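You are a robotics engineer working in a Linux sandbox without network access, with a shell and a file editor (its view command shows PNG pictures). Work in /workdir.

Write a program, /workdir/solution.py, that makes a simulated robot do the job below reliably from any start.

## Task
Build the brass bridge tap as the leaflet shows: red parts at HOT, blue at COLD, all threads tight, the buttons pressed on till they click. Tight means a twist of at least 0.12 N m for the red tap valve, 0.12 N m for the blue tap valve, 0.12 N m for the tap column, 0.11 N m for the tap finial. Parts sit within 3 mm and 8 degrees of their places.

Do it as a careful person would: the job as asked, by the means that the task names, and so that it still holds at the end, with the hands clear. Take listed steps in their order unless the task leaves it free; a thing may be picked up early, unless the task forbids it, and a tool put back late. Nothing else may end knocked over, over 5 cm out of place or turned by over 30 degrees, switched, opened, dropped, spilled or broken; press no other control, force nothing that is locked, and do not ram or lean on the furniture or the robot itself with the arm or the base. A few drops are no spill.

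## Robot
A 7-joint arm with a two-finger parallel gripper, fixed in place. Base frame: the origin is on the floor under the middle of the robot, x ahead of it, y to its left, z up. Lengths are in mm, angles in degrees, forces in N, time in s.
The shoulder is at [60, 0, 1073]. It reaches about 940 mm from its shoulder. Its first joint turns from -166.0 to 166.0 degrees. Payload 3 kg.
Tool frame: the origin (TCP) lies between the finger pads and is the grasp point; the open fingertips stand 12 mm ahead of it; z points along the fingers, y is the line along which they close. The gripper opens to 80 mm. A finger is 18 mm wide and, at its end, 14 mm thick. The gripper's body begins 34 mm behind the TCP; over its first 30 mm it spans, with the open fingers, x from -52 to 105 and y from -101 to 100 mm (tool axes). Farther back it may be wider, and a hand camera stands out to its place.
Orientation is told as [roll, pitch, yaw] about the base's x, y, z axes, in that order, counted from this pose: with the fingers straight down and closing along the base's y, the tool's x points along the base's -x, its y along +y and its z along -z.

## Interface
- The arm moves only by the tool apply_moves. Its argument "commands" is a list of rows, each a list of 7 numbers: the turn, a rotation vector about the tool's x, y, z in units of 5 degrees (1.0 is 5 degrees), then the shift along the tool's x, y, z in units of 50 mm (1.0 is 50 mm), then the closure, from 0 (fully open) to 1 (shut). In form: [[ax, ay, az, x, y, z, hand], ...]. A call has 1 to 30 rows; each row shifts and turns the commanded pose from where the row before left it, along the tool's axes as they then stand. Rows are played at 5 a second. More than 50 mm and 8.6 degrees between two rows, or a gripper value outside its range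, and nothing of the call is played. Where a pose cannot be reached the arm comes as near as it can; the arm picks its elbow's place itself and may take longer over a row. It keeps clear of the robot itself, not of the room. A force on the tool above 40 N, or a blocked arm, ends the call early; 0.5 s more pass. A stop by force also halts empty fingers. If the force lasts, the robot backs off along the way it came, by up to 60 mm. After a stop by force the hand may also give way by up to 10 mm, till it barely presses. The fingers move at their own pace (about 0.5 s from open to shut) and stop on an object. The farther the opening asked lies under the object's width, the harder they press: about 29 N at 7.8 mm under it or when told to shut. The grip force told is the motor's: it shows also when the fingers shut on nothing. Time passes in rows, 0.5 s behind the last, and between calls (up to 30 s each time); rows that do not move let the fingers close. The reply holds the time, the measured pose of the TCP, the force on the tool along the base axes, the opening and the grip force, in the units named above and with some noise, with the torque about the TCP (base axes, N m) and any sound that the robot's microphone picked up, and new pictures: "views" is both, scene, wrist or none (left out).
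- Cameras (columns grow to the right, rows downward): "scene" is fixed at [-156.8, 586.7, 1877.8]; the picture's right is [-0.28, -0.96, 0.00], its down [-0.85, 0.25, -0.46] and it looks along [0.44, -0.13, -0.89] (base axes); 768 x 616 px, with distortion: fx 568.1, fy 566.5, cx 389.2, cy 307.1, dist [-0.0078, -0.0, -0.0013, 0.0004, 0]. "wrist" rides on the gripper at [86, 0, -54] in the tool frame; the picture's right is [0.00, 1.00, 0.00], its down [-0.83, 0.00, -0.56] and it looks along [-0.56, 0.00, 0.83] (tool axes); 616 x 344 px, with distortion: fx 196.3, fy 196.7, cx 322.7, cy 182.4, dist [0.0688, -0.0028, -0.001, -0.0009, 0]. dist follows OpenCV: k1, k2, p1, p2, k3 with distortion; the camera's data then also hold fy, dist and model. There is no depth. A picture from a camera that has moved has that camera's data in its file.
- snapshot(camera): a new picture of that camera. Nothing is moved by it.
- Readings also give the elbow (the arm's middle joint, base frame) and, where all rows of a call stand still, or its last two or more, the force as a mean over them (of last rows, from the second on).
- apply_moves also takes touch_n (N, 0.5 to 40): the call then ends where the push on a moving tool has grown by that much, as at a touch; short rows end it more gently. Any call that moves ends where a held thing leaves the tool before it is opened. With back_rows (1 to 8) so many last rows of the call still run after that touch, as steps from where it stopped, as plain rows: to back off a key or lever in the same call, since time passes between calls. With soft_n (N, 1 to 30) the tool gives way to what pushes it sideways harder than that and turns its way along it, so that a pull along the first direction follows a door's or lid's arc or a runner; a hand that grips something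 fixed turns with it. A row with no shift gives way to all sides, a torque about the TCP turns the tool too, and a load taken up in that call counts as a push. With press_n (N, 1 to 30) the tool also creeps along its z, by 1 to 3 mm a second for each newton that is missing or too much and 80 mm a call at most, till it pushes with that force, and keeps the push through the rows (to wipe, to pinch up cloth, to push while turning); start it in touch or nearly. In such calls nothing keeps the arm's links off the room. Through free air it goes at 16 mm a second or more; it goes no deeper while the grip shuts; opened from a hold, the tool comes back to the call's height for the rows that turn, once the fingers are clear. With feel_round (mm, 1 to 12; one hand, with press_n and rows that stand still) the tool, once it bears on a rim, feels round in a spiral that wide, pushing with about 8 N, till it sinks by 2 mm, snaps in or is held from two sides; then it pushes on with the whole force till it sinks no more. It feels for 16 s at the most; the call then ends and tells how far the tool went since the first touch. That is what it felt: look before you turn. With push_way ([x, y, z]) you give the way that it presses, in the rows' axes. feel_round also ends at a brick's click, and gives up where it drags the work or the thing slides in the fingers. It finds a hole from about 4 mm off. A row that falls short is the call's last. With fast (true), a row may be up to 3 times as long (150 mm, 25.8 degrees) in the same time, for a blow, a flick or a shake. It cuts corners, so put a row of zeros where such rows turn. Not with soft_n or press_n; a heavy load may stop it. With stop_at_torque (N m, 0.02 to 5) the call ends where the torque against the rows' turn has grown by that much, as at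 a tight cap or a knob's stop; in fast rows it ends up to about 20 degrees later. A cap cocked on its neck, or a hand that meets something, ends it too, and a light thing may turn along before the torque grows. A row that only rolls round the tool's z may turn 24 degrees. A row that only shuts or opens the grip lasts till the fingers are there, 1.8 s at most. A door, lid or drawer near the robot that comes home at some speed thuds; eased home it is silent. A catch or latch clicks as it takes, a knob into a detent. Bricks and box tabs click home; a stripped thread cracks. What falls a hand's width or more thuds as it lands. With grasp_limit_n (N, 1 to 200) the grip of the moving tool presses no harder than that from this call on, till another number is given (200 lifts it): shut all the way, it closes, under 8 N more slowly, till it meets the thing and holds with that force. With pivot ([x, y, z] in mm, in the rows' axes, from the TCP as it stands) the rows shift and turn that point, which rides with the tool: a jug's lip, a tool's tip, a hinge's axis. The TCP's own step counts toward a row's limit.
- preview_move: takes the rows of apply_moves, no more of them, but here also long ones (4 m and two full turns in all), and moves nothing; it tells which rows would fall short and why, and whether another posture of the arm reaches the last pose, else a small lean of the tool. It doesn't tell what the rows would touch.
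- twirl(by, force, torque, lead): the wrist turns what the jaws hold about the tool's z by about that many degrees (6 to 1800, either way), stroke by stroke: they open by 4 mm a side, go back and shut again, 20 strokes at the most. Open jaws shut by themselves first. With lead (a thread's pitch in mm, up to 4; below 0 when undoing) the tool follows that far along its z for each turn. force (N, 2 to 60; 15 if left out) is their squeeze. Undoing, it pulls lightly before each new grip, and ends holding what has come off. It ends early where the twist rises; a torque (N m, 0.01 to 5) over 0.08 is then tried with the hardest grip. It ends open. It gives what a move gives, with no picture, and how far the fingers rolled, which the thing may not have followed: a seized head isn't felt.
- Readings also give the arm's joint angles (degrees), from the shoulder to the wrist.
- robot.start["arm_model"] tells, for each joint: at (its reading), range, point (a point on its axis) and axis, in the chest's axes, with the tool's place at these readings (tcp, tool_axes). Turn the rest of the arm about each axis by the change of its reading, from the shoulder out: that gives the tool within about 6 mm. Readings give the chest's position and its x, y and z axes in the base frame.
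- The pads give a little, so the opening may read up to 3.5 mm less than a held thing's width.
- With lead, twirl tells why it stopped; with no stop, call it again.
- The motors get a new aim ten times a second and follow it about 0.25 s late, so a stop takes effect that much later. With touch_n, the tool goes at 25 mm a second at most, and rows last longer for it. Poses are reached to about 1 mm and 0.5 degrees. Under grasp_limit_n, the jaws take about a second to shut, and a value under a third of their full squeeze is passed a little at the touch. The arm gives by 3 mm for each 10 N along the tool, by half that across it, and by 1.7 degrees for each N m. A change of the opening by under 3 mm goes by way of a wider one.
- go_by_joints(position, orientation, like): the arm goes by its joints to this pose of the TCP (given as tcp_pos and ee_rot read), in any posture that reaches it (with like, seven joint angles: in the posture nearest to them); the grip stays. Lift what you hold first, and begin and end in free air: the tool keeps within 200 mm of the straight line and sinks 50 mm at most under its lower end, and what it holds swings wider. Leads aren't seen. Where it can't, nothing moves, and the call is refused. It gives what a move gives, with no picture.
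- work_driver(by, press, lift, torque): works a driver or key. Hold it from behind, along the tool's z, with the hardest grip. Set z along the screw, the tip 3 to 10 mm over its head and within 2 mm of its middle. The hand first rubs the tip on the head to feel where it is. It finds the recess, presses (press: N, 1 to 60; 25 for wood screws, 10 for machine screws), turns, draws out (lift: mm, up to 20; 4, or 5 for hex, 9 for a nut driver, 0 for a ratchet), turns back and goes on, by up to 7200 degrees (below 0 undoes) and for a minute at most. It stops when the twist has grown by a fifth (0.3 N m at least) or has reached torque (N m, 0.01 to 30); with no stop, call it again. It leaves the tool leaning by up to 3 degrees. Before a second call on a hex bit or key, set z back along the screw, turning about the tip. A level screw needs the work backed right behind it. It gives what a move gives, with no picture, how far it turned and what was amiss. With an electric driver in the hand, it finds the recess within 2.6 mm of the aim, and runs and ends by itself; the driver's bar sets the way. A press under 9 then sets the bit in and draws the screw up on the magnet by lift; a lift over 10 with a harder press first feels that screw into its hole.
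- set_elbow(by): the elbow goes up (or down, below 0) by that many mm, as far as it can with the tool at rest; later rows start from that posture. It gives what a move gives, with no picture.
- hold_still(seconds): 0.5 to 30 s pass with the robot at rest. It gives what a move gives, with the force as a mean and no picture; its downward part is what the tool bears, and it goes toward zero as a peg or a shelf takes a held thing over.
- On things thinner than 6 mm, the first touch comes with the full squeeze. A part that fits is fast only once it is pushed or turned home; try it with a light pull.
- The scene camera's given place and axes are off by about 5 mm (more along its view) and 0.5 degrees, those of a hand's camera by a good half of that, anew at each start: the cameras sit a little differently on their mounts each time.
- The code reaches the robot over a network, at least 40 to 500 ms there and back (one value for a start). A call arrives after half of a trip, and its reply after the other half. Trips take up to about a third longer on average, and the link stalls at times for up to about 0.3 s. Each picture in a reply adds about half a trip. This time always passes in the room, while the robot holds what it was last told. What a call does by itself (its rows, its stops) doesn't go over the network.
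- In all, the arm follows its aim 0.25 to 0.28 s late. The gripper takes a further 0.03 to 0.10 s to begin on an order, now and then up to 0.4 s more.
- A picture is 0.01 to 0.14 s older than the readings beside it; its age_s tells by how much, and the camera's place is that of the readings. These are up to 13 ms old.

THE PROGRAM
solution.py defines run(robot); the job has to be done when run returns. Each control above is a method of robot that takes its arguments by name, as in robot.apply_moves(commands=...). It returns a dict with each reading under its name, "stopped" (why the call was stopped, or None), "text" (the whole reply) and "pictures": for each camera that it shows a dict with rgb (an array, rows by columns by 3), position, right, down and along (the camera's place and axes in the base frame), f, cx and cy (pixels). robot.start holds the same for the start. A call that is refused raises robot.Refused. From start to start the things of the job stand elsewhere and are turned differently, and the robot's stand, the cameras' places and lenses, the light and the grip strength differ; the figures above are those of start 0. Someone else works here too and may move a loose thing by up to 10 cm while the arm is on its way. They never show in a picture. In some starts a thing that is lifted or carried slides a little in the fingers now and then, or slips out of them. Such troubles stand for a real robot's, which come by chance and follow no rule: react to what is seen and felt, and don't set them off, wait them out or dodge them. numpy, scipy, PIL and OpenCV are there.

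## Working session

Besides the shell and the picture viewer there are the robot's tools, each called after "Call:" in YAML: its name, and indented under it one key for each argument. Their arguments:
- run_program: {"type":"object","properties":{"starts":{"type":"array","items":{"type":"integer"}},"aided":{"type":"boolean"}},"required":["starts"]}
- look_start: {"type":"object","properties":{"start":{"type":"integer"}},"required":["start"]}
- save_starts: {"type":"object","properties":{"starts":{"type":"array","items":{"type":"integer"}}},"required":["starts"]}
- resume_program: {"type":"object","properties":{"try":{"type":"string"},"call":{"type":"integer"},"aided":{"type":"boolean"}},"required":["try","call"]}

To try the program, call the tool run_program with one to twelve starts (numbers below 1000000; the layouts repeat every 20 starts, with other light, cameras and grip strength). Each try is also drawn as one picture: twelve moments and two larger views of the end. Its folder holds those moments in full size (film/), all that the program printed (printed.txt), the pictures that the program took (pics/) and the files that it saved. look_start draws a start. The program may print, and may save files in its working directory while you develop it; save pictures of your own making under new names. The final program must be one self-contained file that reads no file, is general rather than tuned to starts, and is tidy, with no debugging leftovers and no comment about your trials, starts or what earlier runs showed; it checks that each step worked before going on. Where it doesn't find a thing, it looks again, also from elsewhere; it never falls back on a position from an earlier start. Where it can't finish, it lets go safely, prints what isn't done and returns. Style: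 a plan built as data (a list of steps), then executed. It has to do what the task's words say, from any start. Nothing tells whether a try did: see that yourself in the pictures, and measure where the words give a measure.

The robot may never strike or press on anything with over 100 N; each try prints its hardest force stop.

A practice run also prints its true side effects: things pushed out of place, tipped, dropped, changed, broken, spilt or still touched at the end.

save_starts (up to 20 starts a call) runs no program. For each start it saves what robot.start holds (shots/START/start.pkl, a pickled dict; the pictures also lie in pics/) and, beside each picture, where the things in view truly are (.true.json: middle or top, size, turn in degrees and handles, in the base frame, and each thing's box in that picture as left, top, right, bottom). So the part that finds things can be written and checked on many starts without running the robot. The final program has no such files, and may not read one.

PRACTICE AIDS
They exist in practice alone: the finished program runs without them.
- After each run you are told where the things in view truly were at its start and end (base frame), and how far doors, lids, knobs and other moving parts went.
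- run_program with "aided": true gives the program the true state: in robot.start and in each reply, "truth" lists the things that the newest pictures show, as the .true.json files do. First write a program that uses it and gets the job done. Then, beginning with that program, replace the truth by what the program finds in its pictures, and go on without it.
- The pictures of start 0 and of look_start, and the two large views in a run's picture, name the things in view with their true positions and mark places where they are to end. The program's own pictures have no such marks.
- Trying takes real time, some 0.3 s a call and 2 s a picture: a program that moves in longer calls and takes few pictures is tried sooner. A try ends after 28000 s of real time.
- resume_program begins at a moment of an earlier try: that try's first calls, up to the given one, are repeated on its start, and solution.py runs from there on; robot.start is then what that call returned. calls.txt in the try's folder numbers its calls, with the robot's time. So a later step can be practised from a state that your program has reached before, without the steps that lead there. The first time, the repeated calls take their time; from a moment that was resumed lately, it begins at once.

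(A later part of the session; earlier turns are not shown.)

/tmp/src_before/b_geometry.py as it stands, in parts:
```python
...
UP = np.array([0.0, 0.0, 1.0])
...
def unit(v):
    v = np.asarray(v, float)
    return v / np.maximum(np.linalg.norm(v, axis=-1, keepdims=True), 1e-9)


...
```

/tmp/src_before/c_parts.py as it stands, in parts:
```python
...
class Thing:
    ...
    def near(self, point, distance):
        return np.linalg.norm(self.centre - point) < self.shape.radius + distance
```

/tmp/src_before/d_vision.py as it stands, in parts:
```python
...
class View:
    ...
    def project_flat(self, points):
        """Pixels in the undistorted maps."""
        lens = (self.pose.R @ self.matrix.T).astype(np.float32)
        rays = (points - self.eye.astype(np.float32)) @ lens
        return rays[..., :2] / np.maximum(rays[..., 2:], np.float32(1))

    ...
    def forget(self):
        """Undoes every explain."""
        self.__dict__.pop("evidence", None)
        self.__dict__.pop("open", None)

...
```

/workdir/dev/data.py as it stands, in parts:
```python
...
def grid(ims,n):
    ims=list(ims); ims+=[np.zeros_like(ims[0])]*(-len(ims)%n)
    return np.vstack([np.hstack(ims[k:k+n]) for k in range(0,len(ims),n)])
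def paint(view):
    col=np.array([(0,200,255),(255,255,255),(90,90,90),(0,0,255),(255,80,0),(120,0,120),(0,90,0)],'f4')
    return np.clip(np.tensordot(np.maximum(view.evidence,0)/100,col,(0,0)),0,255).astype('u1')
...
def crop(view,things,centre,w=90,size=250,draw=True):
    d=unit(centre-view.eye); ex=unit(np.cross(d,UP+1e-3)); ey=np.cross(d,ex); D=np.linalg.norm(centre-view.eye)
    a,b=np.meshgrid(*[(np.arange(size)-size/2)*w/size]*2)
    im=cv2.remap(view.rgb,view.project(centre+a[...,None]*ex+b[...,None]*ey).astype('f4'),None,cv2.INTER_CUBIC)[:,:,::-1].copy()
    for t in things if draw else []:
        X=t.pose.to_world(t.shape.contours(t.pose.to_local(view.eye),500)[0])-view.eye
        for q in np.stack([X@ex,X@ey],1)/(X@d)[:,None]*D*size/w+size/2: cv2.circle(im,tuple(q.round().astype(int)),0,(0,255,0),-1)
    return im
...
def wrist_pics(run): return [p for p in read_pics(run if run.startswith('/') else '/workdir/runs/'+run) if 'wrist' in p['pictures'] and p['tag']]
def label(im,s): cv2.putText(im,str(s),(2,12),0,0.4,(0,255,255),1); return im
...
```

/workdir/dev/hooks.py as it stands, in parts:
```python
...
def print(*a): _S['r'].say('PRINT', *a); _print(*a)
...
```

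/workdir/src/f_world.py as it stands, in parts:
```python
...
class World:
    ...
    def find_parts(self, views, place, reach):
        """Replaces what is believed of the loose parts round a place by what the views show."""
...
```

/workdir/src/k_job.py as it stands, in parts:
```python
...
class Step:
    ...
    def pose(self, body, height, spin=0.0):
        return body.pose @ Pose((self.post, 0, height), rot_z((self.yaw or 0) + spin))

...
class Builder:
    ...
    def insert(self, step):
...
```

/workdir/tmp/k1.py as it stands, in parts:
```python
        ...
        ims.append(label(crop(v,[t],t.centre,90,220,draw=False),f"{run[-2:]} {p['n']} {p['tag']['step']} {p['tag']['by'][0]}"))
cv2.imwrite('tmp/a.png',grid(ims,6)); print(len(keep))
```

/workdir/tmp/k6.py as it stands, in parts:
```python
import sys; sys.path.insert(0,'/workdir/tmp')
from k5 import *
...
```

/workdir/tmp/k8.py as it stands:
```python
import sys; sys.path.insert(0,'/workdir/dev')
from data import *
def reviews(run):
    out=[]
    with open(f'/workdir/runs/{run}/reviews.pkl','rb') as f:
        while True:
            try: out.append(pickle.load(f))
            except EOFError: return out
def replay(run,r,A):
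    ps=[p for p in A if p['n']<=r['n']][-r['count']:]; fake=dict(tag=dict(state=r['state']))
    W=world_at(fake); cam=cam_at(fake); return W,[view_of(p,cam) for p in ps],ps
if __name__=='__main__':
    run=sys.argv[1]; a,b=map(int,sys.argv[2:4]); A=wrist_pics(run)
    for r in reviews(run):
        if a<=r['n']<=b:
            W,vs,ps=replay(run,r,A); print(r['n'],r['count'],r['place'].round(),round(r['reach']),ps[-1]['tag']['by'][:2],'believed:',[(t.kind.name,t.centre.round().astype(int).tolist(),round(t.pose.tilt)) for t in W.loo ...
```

```bash
cd /workdir; cat > tmp/k9.py <<'EOF'
import sys; sys.path.insert(0,'/workdir/tmp')
from k8 import *
def evid(view,centre,w,size):
    d=unit(centre-view.eye); ex=unit(np.cross(d,UP+1e-3)); ey=np.cross(d,ex)
    a,b=np.meshgrid(*[(np.arange(size)-size/2)*w/size]*2)
    return cv2.remap(paint(view),view.project_flat(centre+a[...,None]*ex+b[...,None]*ey).astype('f4'),None,cv2.INTER_NEAREST)
if __name__=='__main__':
  ims=[]
  for arg in sys.argv[1:]:
    run,ns=arg.split(':'); A=wrist_pics(run); R=reviews(run)
    if not ns: print([(r['n'],r['count']) for r in R]); continue
    for r in R:
        if str(r['n']) in ns.split(','):
            W,vs,ps=replay(run,r,A); W.find_parts(vs,r['place'],r['reach']); T=[t for t in W.loose if t.near(r['place'],25)]
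            print(run,r['n'],[(t.kind.name,round(t.pose.tilt),round(t.clarity,2)) for t in T])
            for v in vs[:2]:
                v.forget(); ims+=[label(crop(v,[],r['place'],64,210,False),r['n']),crop(v,T,r['place'],64,210),evid(v,r['place'],64,210)]
  cv2.imwrite('tmp/a.png',grid(ims,6))
EOF
grep -n -B1 "inspect.*button\|inspect None" runs/015_start45/trace.txt | grep snapshot | cut -d- -f2 | cut -d' ' -f1 | tr '\n' ' '
```

```text
37 42 57 246 260 277 291 306 
```

```bash
cd /workdir; python tmp/k9.py 015_start45:42,277,291,306 015_start69:162,186
```

```text
015_start45 42 [('red button', 101, np.float64(0.18))]
015_start45 277 [('blue button', 23, np.float64(0.2))]
015_start45 291 [('blue button', 90, np.float64(0.15))]
015_start45 306 []
015_start69 162 [('finial', 0, np.float64(0.43))]
015_start69 186 [('cover', 136, np.float64(0.13))]
```

View /workdir/tmp/a.png

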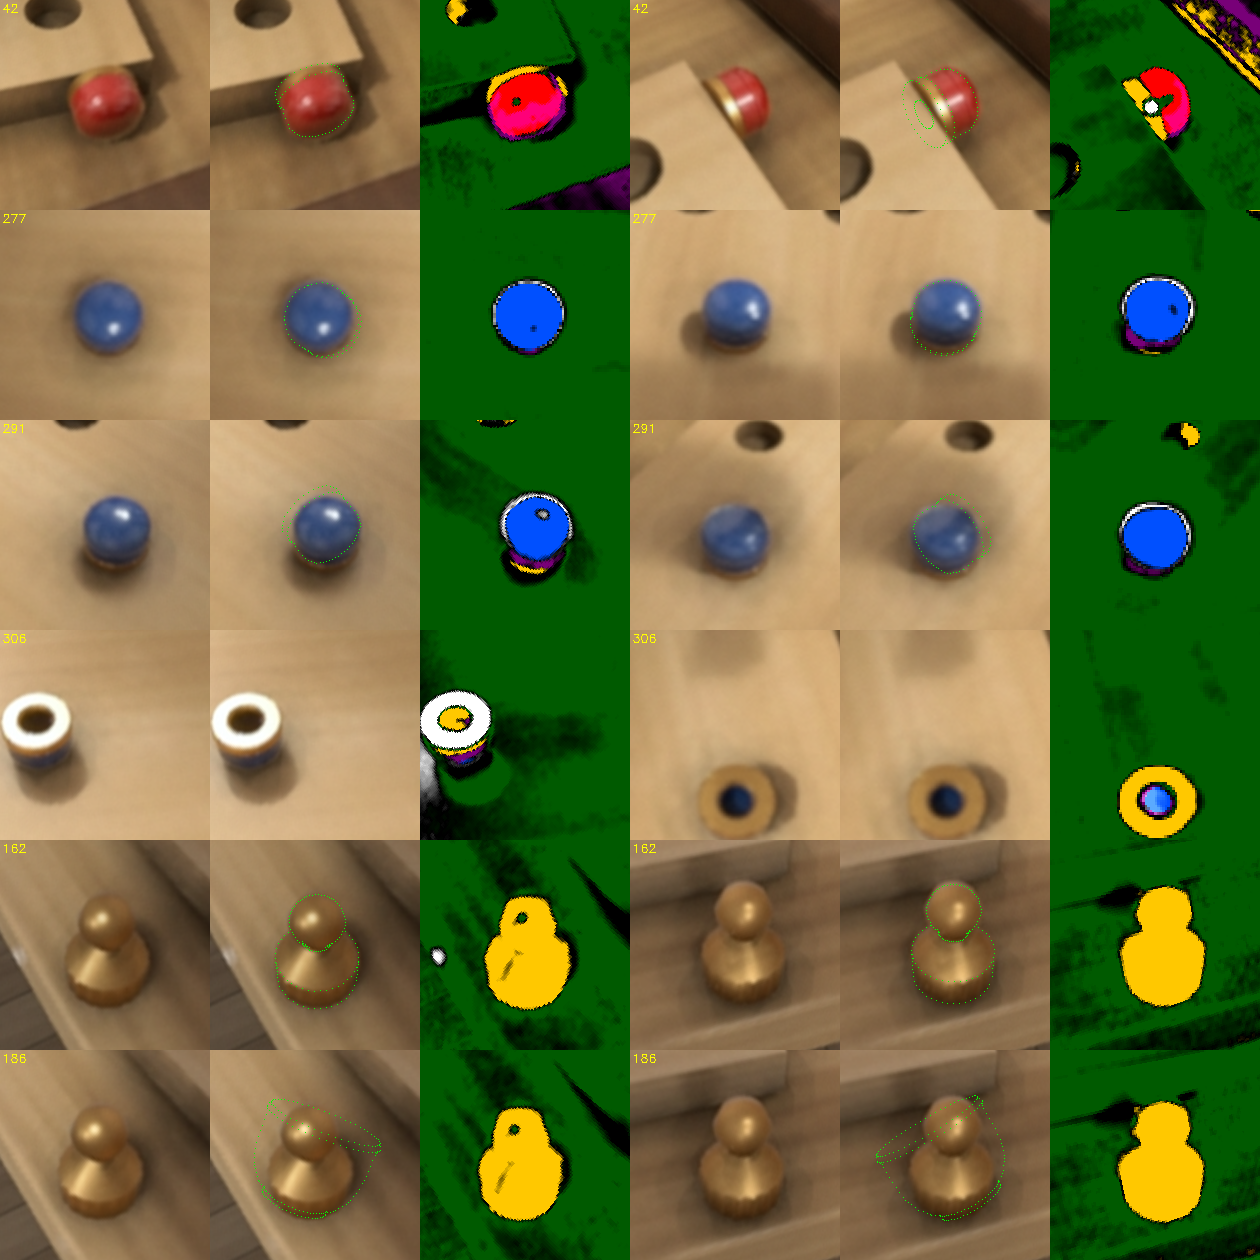

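```bash
cd /workdir && wc -l src/* && ls runs | tail -30 && cat src/a_head* src/b_geometry* src/c_parts*
```

```text
    14 src/a_head.py
   268 src/b_geometry.py
   200 src/c_parts.py
   174 src/d_vision.py
   329 src/e_fit.py
   178 src/f_world.py
   169 src/g_arm.py
   324 src/h_plan.py
   184 src/i_hand.py
   101 src/j_survey.py
   397 src/k_job.py
  2338 total
007_start18
008_start18
008_start38
009_start38
010_start38
011_start20
011_start21
011_start23
011_start24
011_start25
011_start26
011_start27
011_start28
011_start30
011_start31
012_start29
012_start38
013_start40
013_start42
013_start49
013_start54
014_start38
014_start42
014_start54
015_start33
015_start45
015_start47
015_start48
015_start50
015_start69
"""Builds the brass bridge tap."""
import itertools
import re
from collections import Counter
from dataclasses import dataclass, field
from functools import cached_property

import cv2
import numpy as np
from scipy import ndimage
from scipy.spatial import ConvexHull, cKDTree
from scipy.spatial.transform import Rotation


# ---------------------------------------------------------------- geometry

UP = np.array([0.0, 0.0, 1.0])


def vec(*values):
    return np.array(values, float)


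def unit(v):
    v = np.asarray(v, float)
    return v / np.maximum(np.linalg.norm(v, axis=-1, keepdims=True), 1e-9)


def dot(a, b):
    return np.sum(a * b, axis=-1)


def turn(axis, degrees):
    """Rotation matrix about an axis."""
    return turns(unit(axis) * degrees)


def rot_z(degrees):
    return turn(UP, degrees)


def swing(a, b):
    """Shortest rotation that takes direction a to direction b."""
    axis = np.cross(a, b)
    if np.linalg.norm(axis) < 1e-9:
        axis = np.cross(a, vec(0.6, 0.8, 0.01))
    return turn(axis, angle_between(a, b))


def turns(rotation_vectors):
    return Rotation.from_rotvec(rotation_vectors, degrees=True).as_matrix()


def angle_between(a, b):
    return np.degrees(np.arccos(np.clip(dot(unit(a), unit(b)), -1, 1)))


def wrap(degrees, period=360.0):
    return (degrees + period / 2) % period - period / 2


def heading(v):
    return np.degrees(np.arctan2(v[..., 1], v[..., 0]))


def level(degrees):
    """Horizontal unit vector with this heading."""
    return vec(np.cos(np.radians(degrees)), np.sin(np.radians(degrees)), 0)


def spread_directions(count):
    """Unit vectors spread evenly over the sphere."""
    z = np.linspace(1, -1, count)
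    angles = np.arange(count) * np.pi * (3 - np.sqrt(5))
    ring = np.sqrt(1 - z * z)
    return np.stack([ring * np.cos(angles), ring * np.sin(angles), z], axis=1)


def ramp(values, middle, width):
    """Runs from -1 to 1 as the values pass the middle."""
    return np.clip((values - middle) / width, -1, 1)


class Pose:
    """A rigid placement: position p in mm and rotation matrix R."""

    def __init__(self, p=(0, 0, 0), R=np.eye(3)):
        self.p = np.array(p, float)
        self.R = np.array(R, float)

    def __matmul__(self, other):
        return Pose(self.p + self.R @ other.p, self.R @ other.R)

    def inverse(self):
        return Pose(-self.R.T @ self.p, self.R.T)

    def to_world(self, points):
        return np.asarray(points, float) @ self.R.T + self.p

    def to_local(self, points):
        return (np.asarray(points, float) - self.p) @ self.R

    def moved(self, shift):
        return Pose(self.p + shift, self.R)

    def turned(self, R, about):
        return Pose(about + R @ (self.p - about), R @ self.R)

    def at(self, height):
        """The point on the own z axis at this height."""
        return self.p + height * self.axis

    def angle_to(self, other):
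        return np.degrees(Rotation.from_matrix(self.R.T @ other.R).magnitude())

    @property
    def axis(self):
        return self.R[:, 2]

    @property
    def tilt(self):
        return angle_between(self.axis, UP)

    @property
    def yaw(self):
        return heading(swing(self.axis, UP) @ self.R[:, 0])


# ---------------------------------------------------------------- solids

BRASS, WHITE, BLACK, RED, BLUE, WALNUT, WOOD = range(7)
SIGHT_LINES = spread_directions(150)


def subdivide(points, spacing):
    """A polyline with extra points, so that no piece is longer than spacing."""
    points = np.asarray(points, float)
    pieces = [np.linspace(a, b, int(np.ceil(np.linalg.norm(b - a) / spacing)), endpoint=False)
              for a, b in zip(points[:-1], points[1:])]
    return np.vstack(pieces + [points[-1:]])


def loft(outline, profile, spacing=2.0):
    """Vertex grid of a closed outline in xy that is scaled along a (scale, z) profile."""
    profile = subdivide(profile, spacing)
    xy = profile[:, None, :1] * outline[None]
    return np.dstack([xy, np.repeat(profile[:, 1:], len(outline), axis=1)])


def circle(count):
    angles = np.arange(count) * 2 * np.pi / count
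    return np.stack([np.cos(angles), np.sin(angles)], axis=1)


def lathe(profile, spacing=2.0):
    """Turned solid; the (radius, z) profile runs up on the outside and down in a bore."""
    widest = max(radius for radius, _ in profile)
    return loft(circle(int(np.clip(widest * 3.5, 24, 56))), profile, spacing)


def hex_prism(profile):
    corners = circle(6)[:, ::-1][::-1] / np.cos(np.pi / 6)
    return loft(subdivide(np.vstack([corners, corners[:1]]), 0.2)[:-1], profile)


def slab(length, width, bottom, top, spacing=4.0):
    """A box round the z axis."""
    corners = vec((1, -1), (1, 1), (-1, 1), (-1, -1), (1, -1)) * (length, width) / 2
    size = max(length, width) / 2
    profile = [(0, bottom), (size, bottom), (size, top), (0, top)]
    return loft(subdivide(corners, spacing)[:-1] / size, profile, spacing)


def tube(path, radius):
    """A round tube along a path in the xz plane, given as (x, z) points."""
    path = np.insert(subdivide(path, 2.0), 1, 0, axis=1)
    side = vec(0, 1, 0)
    normal = np.cross(side, unit(np.gradient(path, axis=0)))
    ring = circle(28) * radius
    return path[:, None] + ring[None, :, :1] * normal[:, None] + ring[None, :, 1:] * side


class Shape:
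    """A solid made of (material, vertex grid) skins, ready to yield its contours in a view."""

    def __init__(self, skins, voxel=0.6):
        edges, faces = zip(*(self._edges_and_faces(grid, material) for material, grid in skins))
        self.mid, self.tangent, self.n1, self.n2, self.crease, self.material = map(
            np.concatenate, zip(*edges))
        self.points, self.normals, self.point_material, self.area = map(np.concatenate, zip(*faces))
        corners = np.vstack([grid.reshape(-1, 3) for _, grid in skins])
        self.low, self.high = corners.min(0), corners.max(0)
        self.centre = (self.low + self.high) / 2
        self.radius = np.linalg.norm(corners - self.centre, axis=1).max()
        self.hull = corners[ConvexHull(corners).vertices]
        self.pieces = [grid[row:row + 5, ::max(1, grid.shape[1] // 60)].reshape(-1, 3)
                       for material, grid in skins if material < WALNUT for row in range(0, len(grid) - 1, 4)]
        self.voxel = voxel
        self.shell = self._voxelise(skins)

    @staticmethod
    def _edges_and_faces(grid, material):
        following = np.roll(grid, -1, axis=1)
        cross = np.cross(following[1:] - grid[:-1], grid[1:] - following[:-1])
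        normal = unit(cross)
        centre = (grid[:-1] + grid[1:] + following[:-1] + following[1:]) / 4
        above = np.concatenate([normal, normal[-1:]])
        below = np.concatenate([normal[:1], normal])
        rings = ((grid + following) / 2, following - grid, below, above)
        ribs = ((grid[:-1] + grid[1:]) / 2, grid[1:] - grid[:-1], np.roll(normal, 1, axis=1), normal)
        mid, tangent, n1, n2 = (np.concatenate([a.reshape(-1, 3), b.reshape(-1, 3)])
                                for a, b in zip(rings, ribs))
        crease = dot(n1, n2) < np.cos(np.radians(33))
        keep = (dot(n1, n2) < 0.99999) & (np.linalg.norm(tangent, axis=1) > 0.2)
        edges = (mid[keep], unit(tangent[keep]), n1[keep], n2[keep], crease[keep],
                 np.full(keep.sum(), material))
        area = np.linalg.norm(cross, axis=-1).ravel() / 2
        return edges, (centre.reshape(-1, 3), normal.reshape(-1, 3), np.full(len(area), material), area)

    def _voxelise(self, skins):
        """Marks a layer of cells just under the surface: enough to stop a ray."""
        shell = np.zeros(((self.high - self.low) / self.voxel).astype(int) + 3, bool)
        for _, grid in skins:
            following = np.roll(grid, -1, axis=1)
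            normal = unit(np.cross(following[1:] - grid[:-1], grid[1:] - following[:-1]))
            for a, b in itertools.product(np.linspace(0.1, 0.9, 5), repeat=2):
                lower = grid[:-1] * (1 - a) + following[:-1] * a
                upper = grid[1:] * (1 - a) + following[1:] * a
                for depth in (1.0, 1.8):
                    inner = lower * (1 - b) + upper * b - normal * depth * self.voxel
                    shell[self._cells(inner, shell.shape)] = True
        shell[[0, -1]] = shell[:, [0, -1]] = shell[:, :, [0, -1]] = False
        return shell

    def _cells(self, points, size):
        cells = np.clip(((points - self.low) / self.voxel + 1).astype(int), 0, np.array(size) - 1)
        return cells[..., 0], cells[..., 1], cells[..., 2]

    def blocks(self, points, eye):
        """Which points this solid hides from the eye; all in the solid's own frame."""
        way = unit(eye - points)
        way[way == 0] = 1e-9
        a, b = (self.low - points) / way, (self.high - points) / way
        enter = np.maximum(np.minimum(a, b).max(1), 0)
        leave = np.minimum(np.maximum(a, b).min(1), np.linalg.norm(eye - points, axis=1))
        hidden = np.zeros(len(points), bool)
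        near = np.flatnonzero(leave > enter)
        if len(near):
            steps = np.arange(0, (leave - enter)[near].max(), 1.3 * self.voxel)
            run = np.minimum(enter[near, None] + steps, leave[near, None])
            samples = points[near, None] + run[..., None] * way[near, None]
            hidden[near] = self.shell[self._cells(samples, self.shell.shape)].any(1)
        return hidden

    def contours(self, eye, limit):
        """Visible outline and crease points with their normals across the line of sight."""
        sight = eye - self.mid
        front1, front2 = dot(self.n1, sight) > 0, dot(self.n2, sight) > 0
        outline = front1 != front2
        index = np.flatnonzero(outline | (front1 & self.crease))
        if len(index) > limit:
            index = index[np.linspace(0, len(index) - 1, limit).astype(int)]
        sight, outward = unit(sight[index]), unit(self.n1[index] + self.n2[index])
        across = unit(np.cross(self.tangent[index], sight))
        across *= np.where(dot(across, outward) < 0, -1, 1)[:, None]
        grazing = unit(outward - dot(outward, sight)[:, None] * sight)
        normal = np.where(self.crease[index, None], across, grazing)
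        seen = ~self.blocks(self.mid[index] + outward * self.voxel * 0.7, eye)
        index = index[seen]
        return self.mid[index], normal[seen], self.material[index], outline[index]

    @cached_property
    def patches(self):
        """Surface samples, their materials and the area that each shows along every sight line."""
        count = int(np.clip(self.radius * 7, 130, 420))
        total = np.cumsum(self.area)
        index = np.searchsorted(total, (np.arange(count) + np.arange(count) * 0.618034 % 1) / count * total[-1])
        points, normals = self.points[index], self.normals[index]
        shown = np.maximum(SIGHT_LINES @ normals.T, 0) * total[-1] / count
        for areas, line in zip(shown, SIGHT_LINES):
            areas[self.blocks(points + normals * self.voxel, line * 1e4)] = 0
        return points.astype(np.float32), self.point_material[index], shown.astype(np.float32)
# ---------------------------------------------------------------- the kit's shapes

POST_SPACING = 85.0
RIM_HEIGHT = 90.0
BASE_SIZE = (270.0, 110.0, 24.0)
LABEL_PLACES = {RED: vec(-85.5, -43, 24), BLUE: vec(85.5, -43, 24)}
BOARD_SIZE = (250.0, 200.0, 12.0)
PEG_PLACE = vec(-80, 70, 12)
BLOCK_SIZE = (150.0, 180.0, 18.0)
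LEAFLET_WIDTH = 420.0
SPOUT_PATH = [(14, 16.9), (37, 16.2), (46, 15.6), (52, 16), (57, 17.7), (61.5, 21), (69.9, 31.9),
              (78.7, 45.1), (84, 52), (89, 56.2), (94, 58.2), (100, 59.3), (114.7, 60.7),
              (120.5, 60), (125.5, 57.8), (130, 54.2), (134, 49.3), (140.5, 37.8), (145, 28)]


def bridge_skins():
    cup = [(16.2, 58), (18.1, 68), (18.1, 90), (9.4, 90), (9.4, 70)]
    post = lathe([(26, 24), (26, 26), (14.8, 31.5), (12.5, 37), (13.4, 46)] + cup)
    return [(BRASS, post - (POST_SPACING, 0, 0)), (BRASS, post + (POST_SPACING, 0, 0)),
            (BRASS, lathe([(0, 45), (7.8, 46), (12.7, 50.5)] + cup)),
            (BRASS, tube([(-72, 56.5), (-13, 56.5)], 8.2)), (BRASS, tube([(13, 56.5), (72, 56.5)], 8.2))]


def body_shape():
    plate = [(WALNUT, slab(BASE_SIZE[0] - 1, BASE_SIZE[1] - 1, 0, BASE_SIZE[2] - 0.5))]
    labels = [(colour, slab(50, 18, -0.4, 0) + place) for colour, place in LABEL_PLACES.items()]
    return Shape(bridge_skins() + plate + labels, voxel=1.2)


def seat_shape():
    return Shape([(WHITE, lathe([(4.9, 0), (8, 0), (9, 1), (9, 11), (8, 12), (4.9, 12), (4.9, 0)]))])


def valve_shape(colour):
    return Shape([(BRASS, lathe([(0, 0), (7.2, 0), (8.2, 1), (8.2, 9)])),
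                  (BRASS, hex_prism([(8, 9), (11, 9), (11, 21), (8, 21)])),
                  (colour, lathe([(8.9, 21), (8.9, 26.8), (4.4, 26.8)])),
                  (BRASS, lathe([(4.4, 26.8), (4.4, 56.8), (3.6, 57.8), (0, 57.8)]))])


def cover_shape():
    return Shape([(BRASS, lathe([(14, 0), (17.4, 0), (18.1, 1.6), (17.4, 3), (17.4, 12), (17, 15.8),
                                 (15.7, 19.8), (13.3, 23.4), (10.6, 25.5), (10.6, 27), (5, 27),
                                 (5, 22), (14, 16), (14, 0)]))])


def handle_shape():
    arm = lathe([(3.8, 9), (3.4, 14), (3.7, 18), (5.3, 21), (6, 23.5), (5.3, 26), (3, 28), (0, 28.5)])
    hub = lathe([(4.9, 0), (10.8, 0), (10.8, 15.8), (4.9, 15.8), (4.9, 0)])
    return Shape([(BRASS, hub)] + [
        (BRASS, Pose((0, 0, 8), rot_z(90 * k) @ turn(vec(0, 1, 0), 90)).to_world(arm)) for k in range(4)])


def button_shape(colour):
    return Shape([(BRASS, lathe([(4.6, 8), (4.6, 0), (10.9, 0), (10.9, 3), (10.5, 3)])),
                  (colour, lathe([(10.5, 3), (10.5, 11), (9.4, 13.2), (6.9, 14.7), (3.5, 15.7), (0, 16)]))])


def column_shape():
    return Shape([(BRASS, lathe([(0, 0), (8, 0), (8, 8.8), (16.4, 8.8), (16.4, 12.2), (11.8, 16.4),
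                                 (11.6, 29.7), (13.2, 33.1), (11.4, 37.9), (11.2, 54.1), (14.7, 57.9),
                                 (14.7, 63), (6.1, 63), (6.1, 117.5), (4, 118.3), (3.8, 128),
                                 (0, 128)]))], voxel=0.8)


def seal_shape():
    return Shape([(BLACK, lathe([(6.9, 0), (13.8, 0), (13.8, 8.6), (6.9, 8.6), (6.9, 0)]))])


def spout_shape():
    hub = lathe([(8, 0), (14.2, 0), (14.2, 2), (16.2, 9.2), (17.6, 18.2), (16.3, 26.8), (14.2, 34),
                 (14.2, 36.4), (8, 36.4), (7, 35.4), (7, 1), (8, 0)])
    nozzle = Pose((145.8, 0, 25), turn(vec(0, 1, 0), -22)).to_world(
        lathe([(0, 0), (9.6, 0), (9.6, 7.5), (7.5, 8.5)]))
    return Shape([(BRASS, hub), (BRASS, tube(SPOUT_PATH, 7.5)), (BRASS, nozzle)], voxel=0.9)


def finial_shape():
    return Shape([(BRASS, lathe([(4, 9), (4, 0), (12.7, 0), (12.7, 10.6), (8.7, 14.7), (4.5, 18.9),
                                 (5, 21), (7.1, 24.3), (7.9, 27.4), (7.3, 29.7), (5.9, 31.8),
                                 (3.2, 34), (0, 35)]))])


def board_shape(length, width, height):
    return Shape([(WOOD, slab(length, width, 0, height))], voxel=2.0)


def leaflet_shape():
    """The leaning sheet and its foot, both behind its lower edge on the x axis."""
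    sheet = slab(LEAFLET_WIDTH, 307, -2, 0) + (0, 153.5, 0)
    foot = slab(LEAFLET_WIDTH, 170, 0, 2, spacing=10) + (0, 88, 0)
    return Shape([(WHITE, sheet @ turn(vec(1, 0, 0), 60).T), (WHITE, foot)], voxel=3.0)


@dataclass
class Grip:
    """A band for the pads to close across: its ends, its width, and the room that they need round it."""
    start: np.ndarray
    end: np.ndarray
    width: float
    flats: tuple = ()
    clear_width: float = 0.0

    @property
    def middle(self):
        return (self.start + self.end) / 2

    def covered(self, tool):
        """How many mm of the band lie between the pads."""
        x, _, z = tool.to_local(np.linspace(self.start, self.end, 24)).T
        return np.mean((np.abs(x) < 8) & (z > -8) & (z < 11.8)) * np.linalg.norm(self.end - self.start)


def band(bottom, top, width, **details):
    return Grip(bottom * UP, top * UP, width, **details)


@dataclass(eq=False)
class Kind:
    """What is known of a sort of thing.

    Its colours give it away in pictures, near its height anchor. It looks the same after a turn by
    period (0: by any turn), and also upside down if it flips. Let go, it rights itself from a
    tilt of up to steady. For fitting it is held by its first grip with the TCP at held_at.
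    """
    name: str
    shape: Shape
    count: int = 1
    colours: tuple = (BRASS,)
    anchor: float = 0.0
    period: float = 0.0
    flips: bool = False
    steady: float = 0.0
    held_at: np.ndarray = None
    grips: list = ()
    rest: np.ndarray = field(default_factory=lambda: np.eye(3))

    @property
    def topples(self):
        return self.steady < 20


def valve_kind(name, colour):
    return Kind(name, valve_shape(colour), 1, (colour, BRASS), 24, period=60, steady=6, held_at=27.5 * UP,
                grips=[band(9, 21, 22, flats=range(0, 360, 60), clear_width=26), band(9, 21, 24),
                       band(32, 52, 8.8, clear_width=16)])


def button_kind(name, colour):
    return Kind(name, button_shape(colour), 1, (colour,), 10, steady=30, held_at=15 * UP, grips=[band(0, 11, 21.4)])


SEAT = Kind("seat", seat_shape(), 2, (WHITE,), 6, flips=True, steady=30, held_at=17 * UP, grips=[band(1, 11, 18)])
RED_VALVE, BLUE_VALVE = valve_kind("red valve", RED), valve_kind("blue valve", BLUE)
COVER = Kind("cover", cover_shape(), 2, (BRASS,), 13, steady=35, held_at=19.5 * UP, grips=[band(1, 16, 35)])
HANDLE = Kind("handle", handle_shape(), 2, (BRASS,), 8, period=90, flips=True, steady=45, held_at=15 * UP,
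              grips=[band(3, 13, 27, flats=range(45, 360, 90), clear_width=44)])
RED_BUTTON, BLUE_BUTTON = button_kind("red button", RED), button_kind("blue button", BLUE)
COLUMN = Kind("column", column_shape(), 1, (BRASS,), 30, steady=3, held_at=99 * UP,
              grips=[band(88, 110, 12.2), band(68, 88, 12.2), band(39, 53, 23)])
SEAL = Kind("seal", seal_shape(), 2, (BLACK,), 4.3, flips=True, steady=45, held_at=14.5 * UP,
            grips=[band(0, 8.6, 27.6)])
SPOUT = Kind("spout", spout_shape(), 1, (BRASS,), 18, period=360, steady=4, held_at=vec(70, 0, 37.5),
             grips=[Grip(vec(63, 0, 22), vec(77, 0, 42), 15), Grip(vec(28, 0, 16.3), vec(48, 0, 16), 15)],
             rest=turn(vec(0, 1, 0), 10))
SPOUT_HUB = band(28, 36.4, 32, flats=(-20, 0, 20, 160, 180, 200))
FINIAL = Kind("finial", finial_shape(), 1, (BRASS,), 10, steady=28, held_at=15 * UP, grips=[band(0, 10.6, 25.4)])
PARTS = [SEAT, RED_VALVE, BLUE_VALVE, COVER, HANDLE, RED_BUTTON, BLUE_BUTTON, COLUMN, SEAL, SPOUT, FINIAL]

BODY = Kind("body", body_shape(), period=360)
BRIDGE = Shape(bridge_skins(), voxel=1.2)
LEAFLET = Kind("leaflet", leaflet_shape(), period=360)
BOARD = Kind("parts board", board_shape(*BOARD_SIZE), period=180)
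BLOCK = Kind("parts block", board_shape(*BLOCK_SIZE), period=180)
PEG = Kind("peg", Shape([(WOOD, lathe([(6, 0), (6, 28), (0, 28)]))]))


@dataclass(eq=False)
class Thing:
    kind: Kind
    pose: Pose
    clarity: float = 0.5

    @property
    def shape(self):
        return self.kind.shape

    @property
    def centre(self):
        return self.pose.to_world(self.shape.centre)

    @property
    def surface(self):
        return self.pose.to_world(self.shape.points)

    def near(self, point, distance):
        return np.linalg.norm(self.centre - point) < self.shape.radius + distance

    def hides(self, points, eye):
        return self.shape.blocks(self.pose.to_local(points), self.pose.to_local(eye))
```

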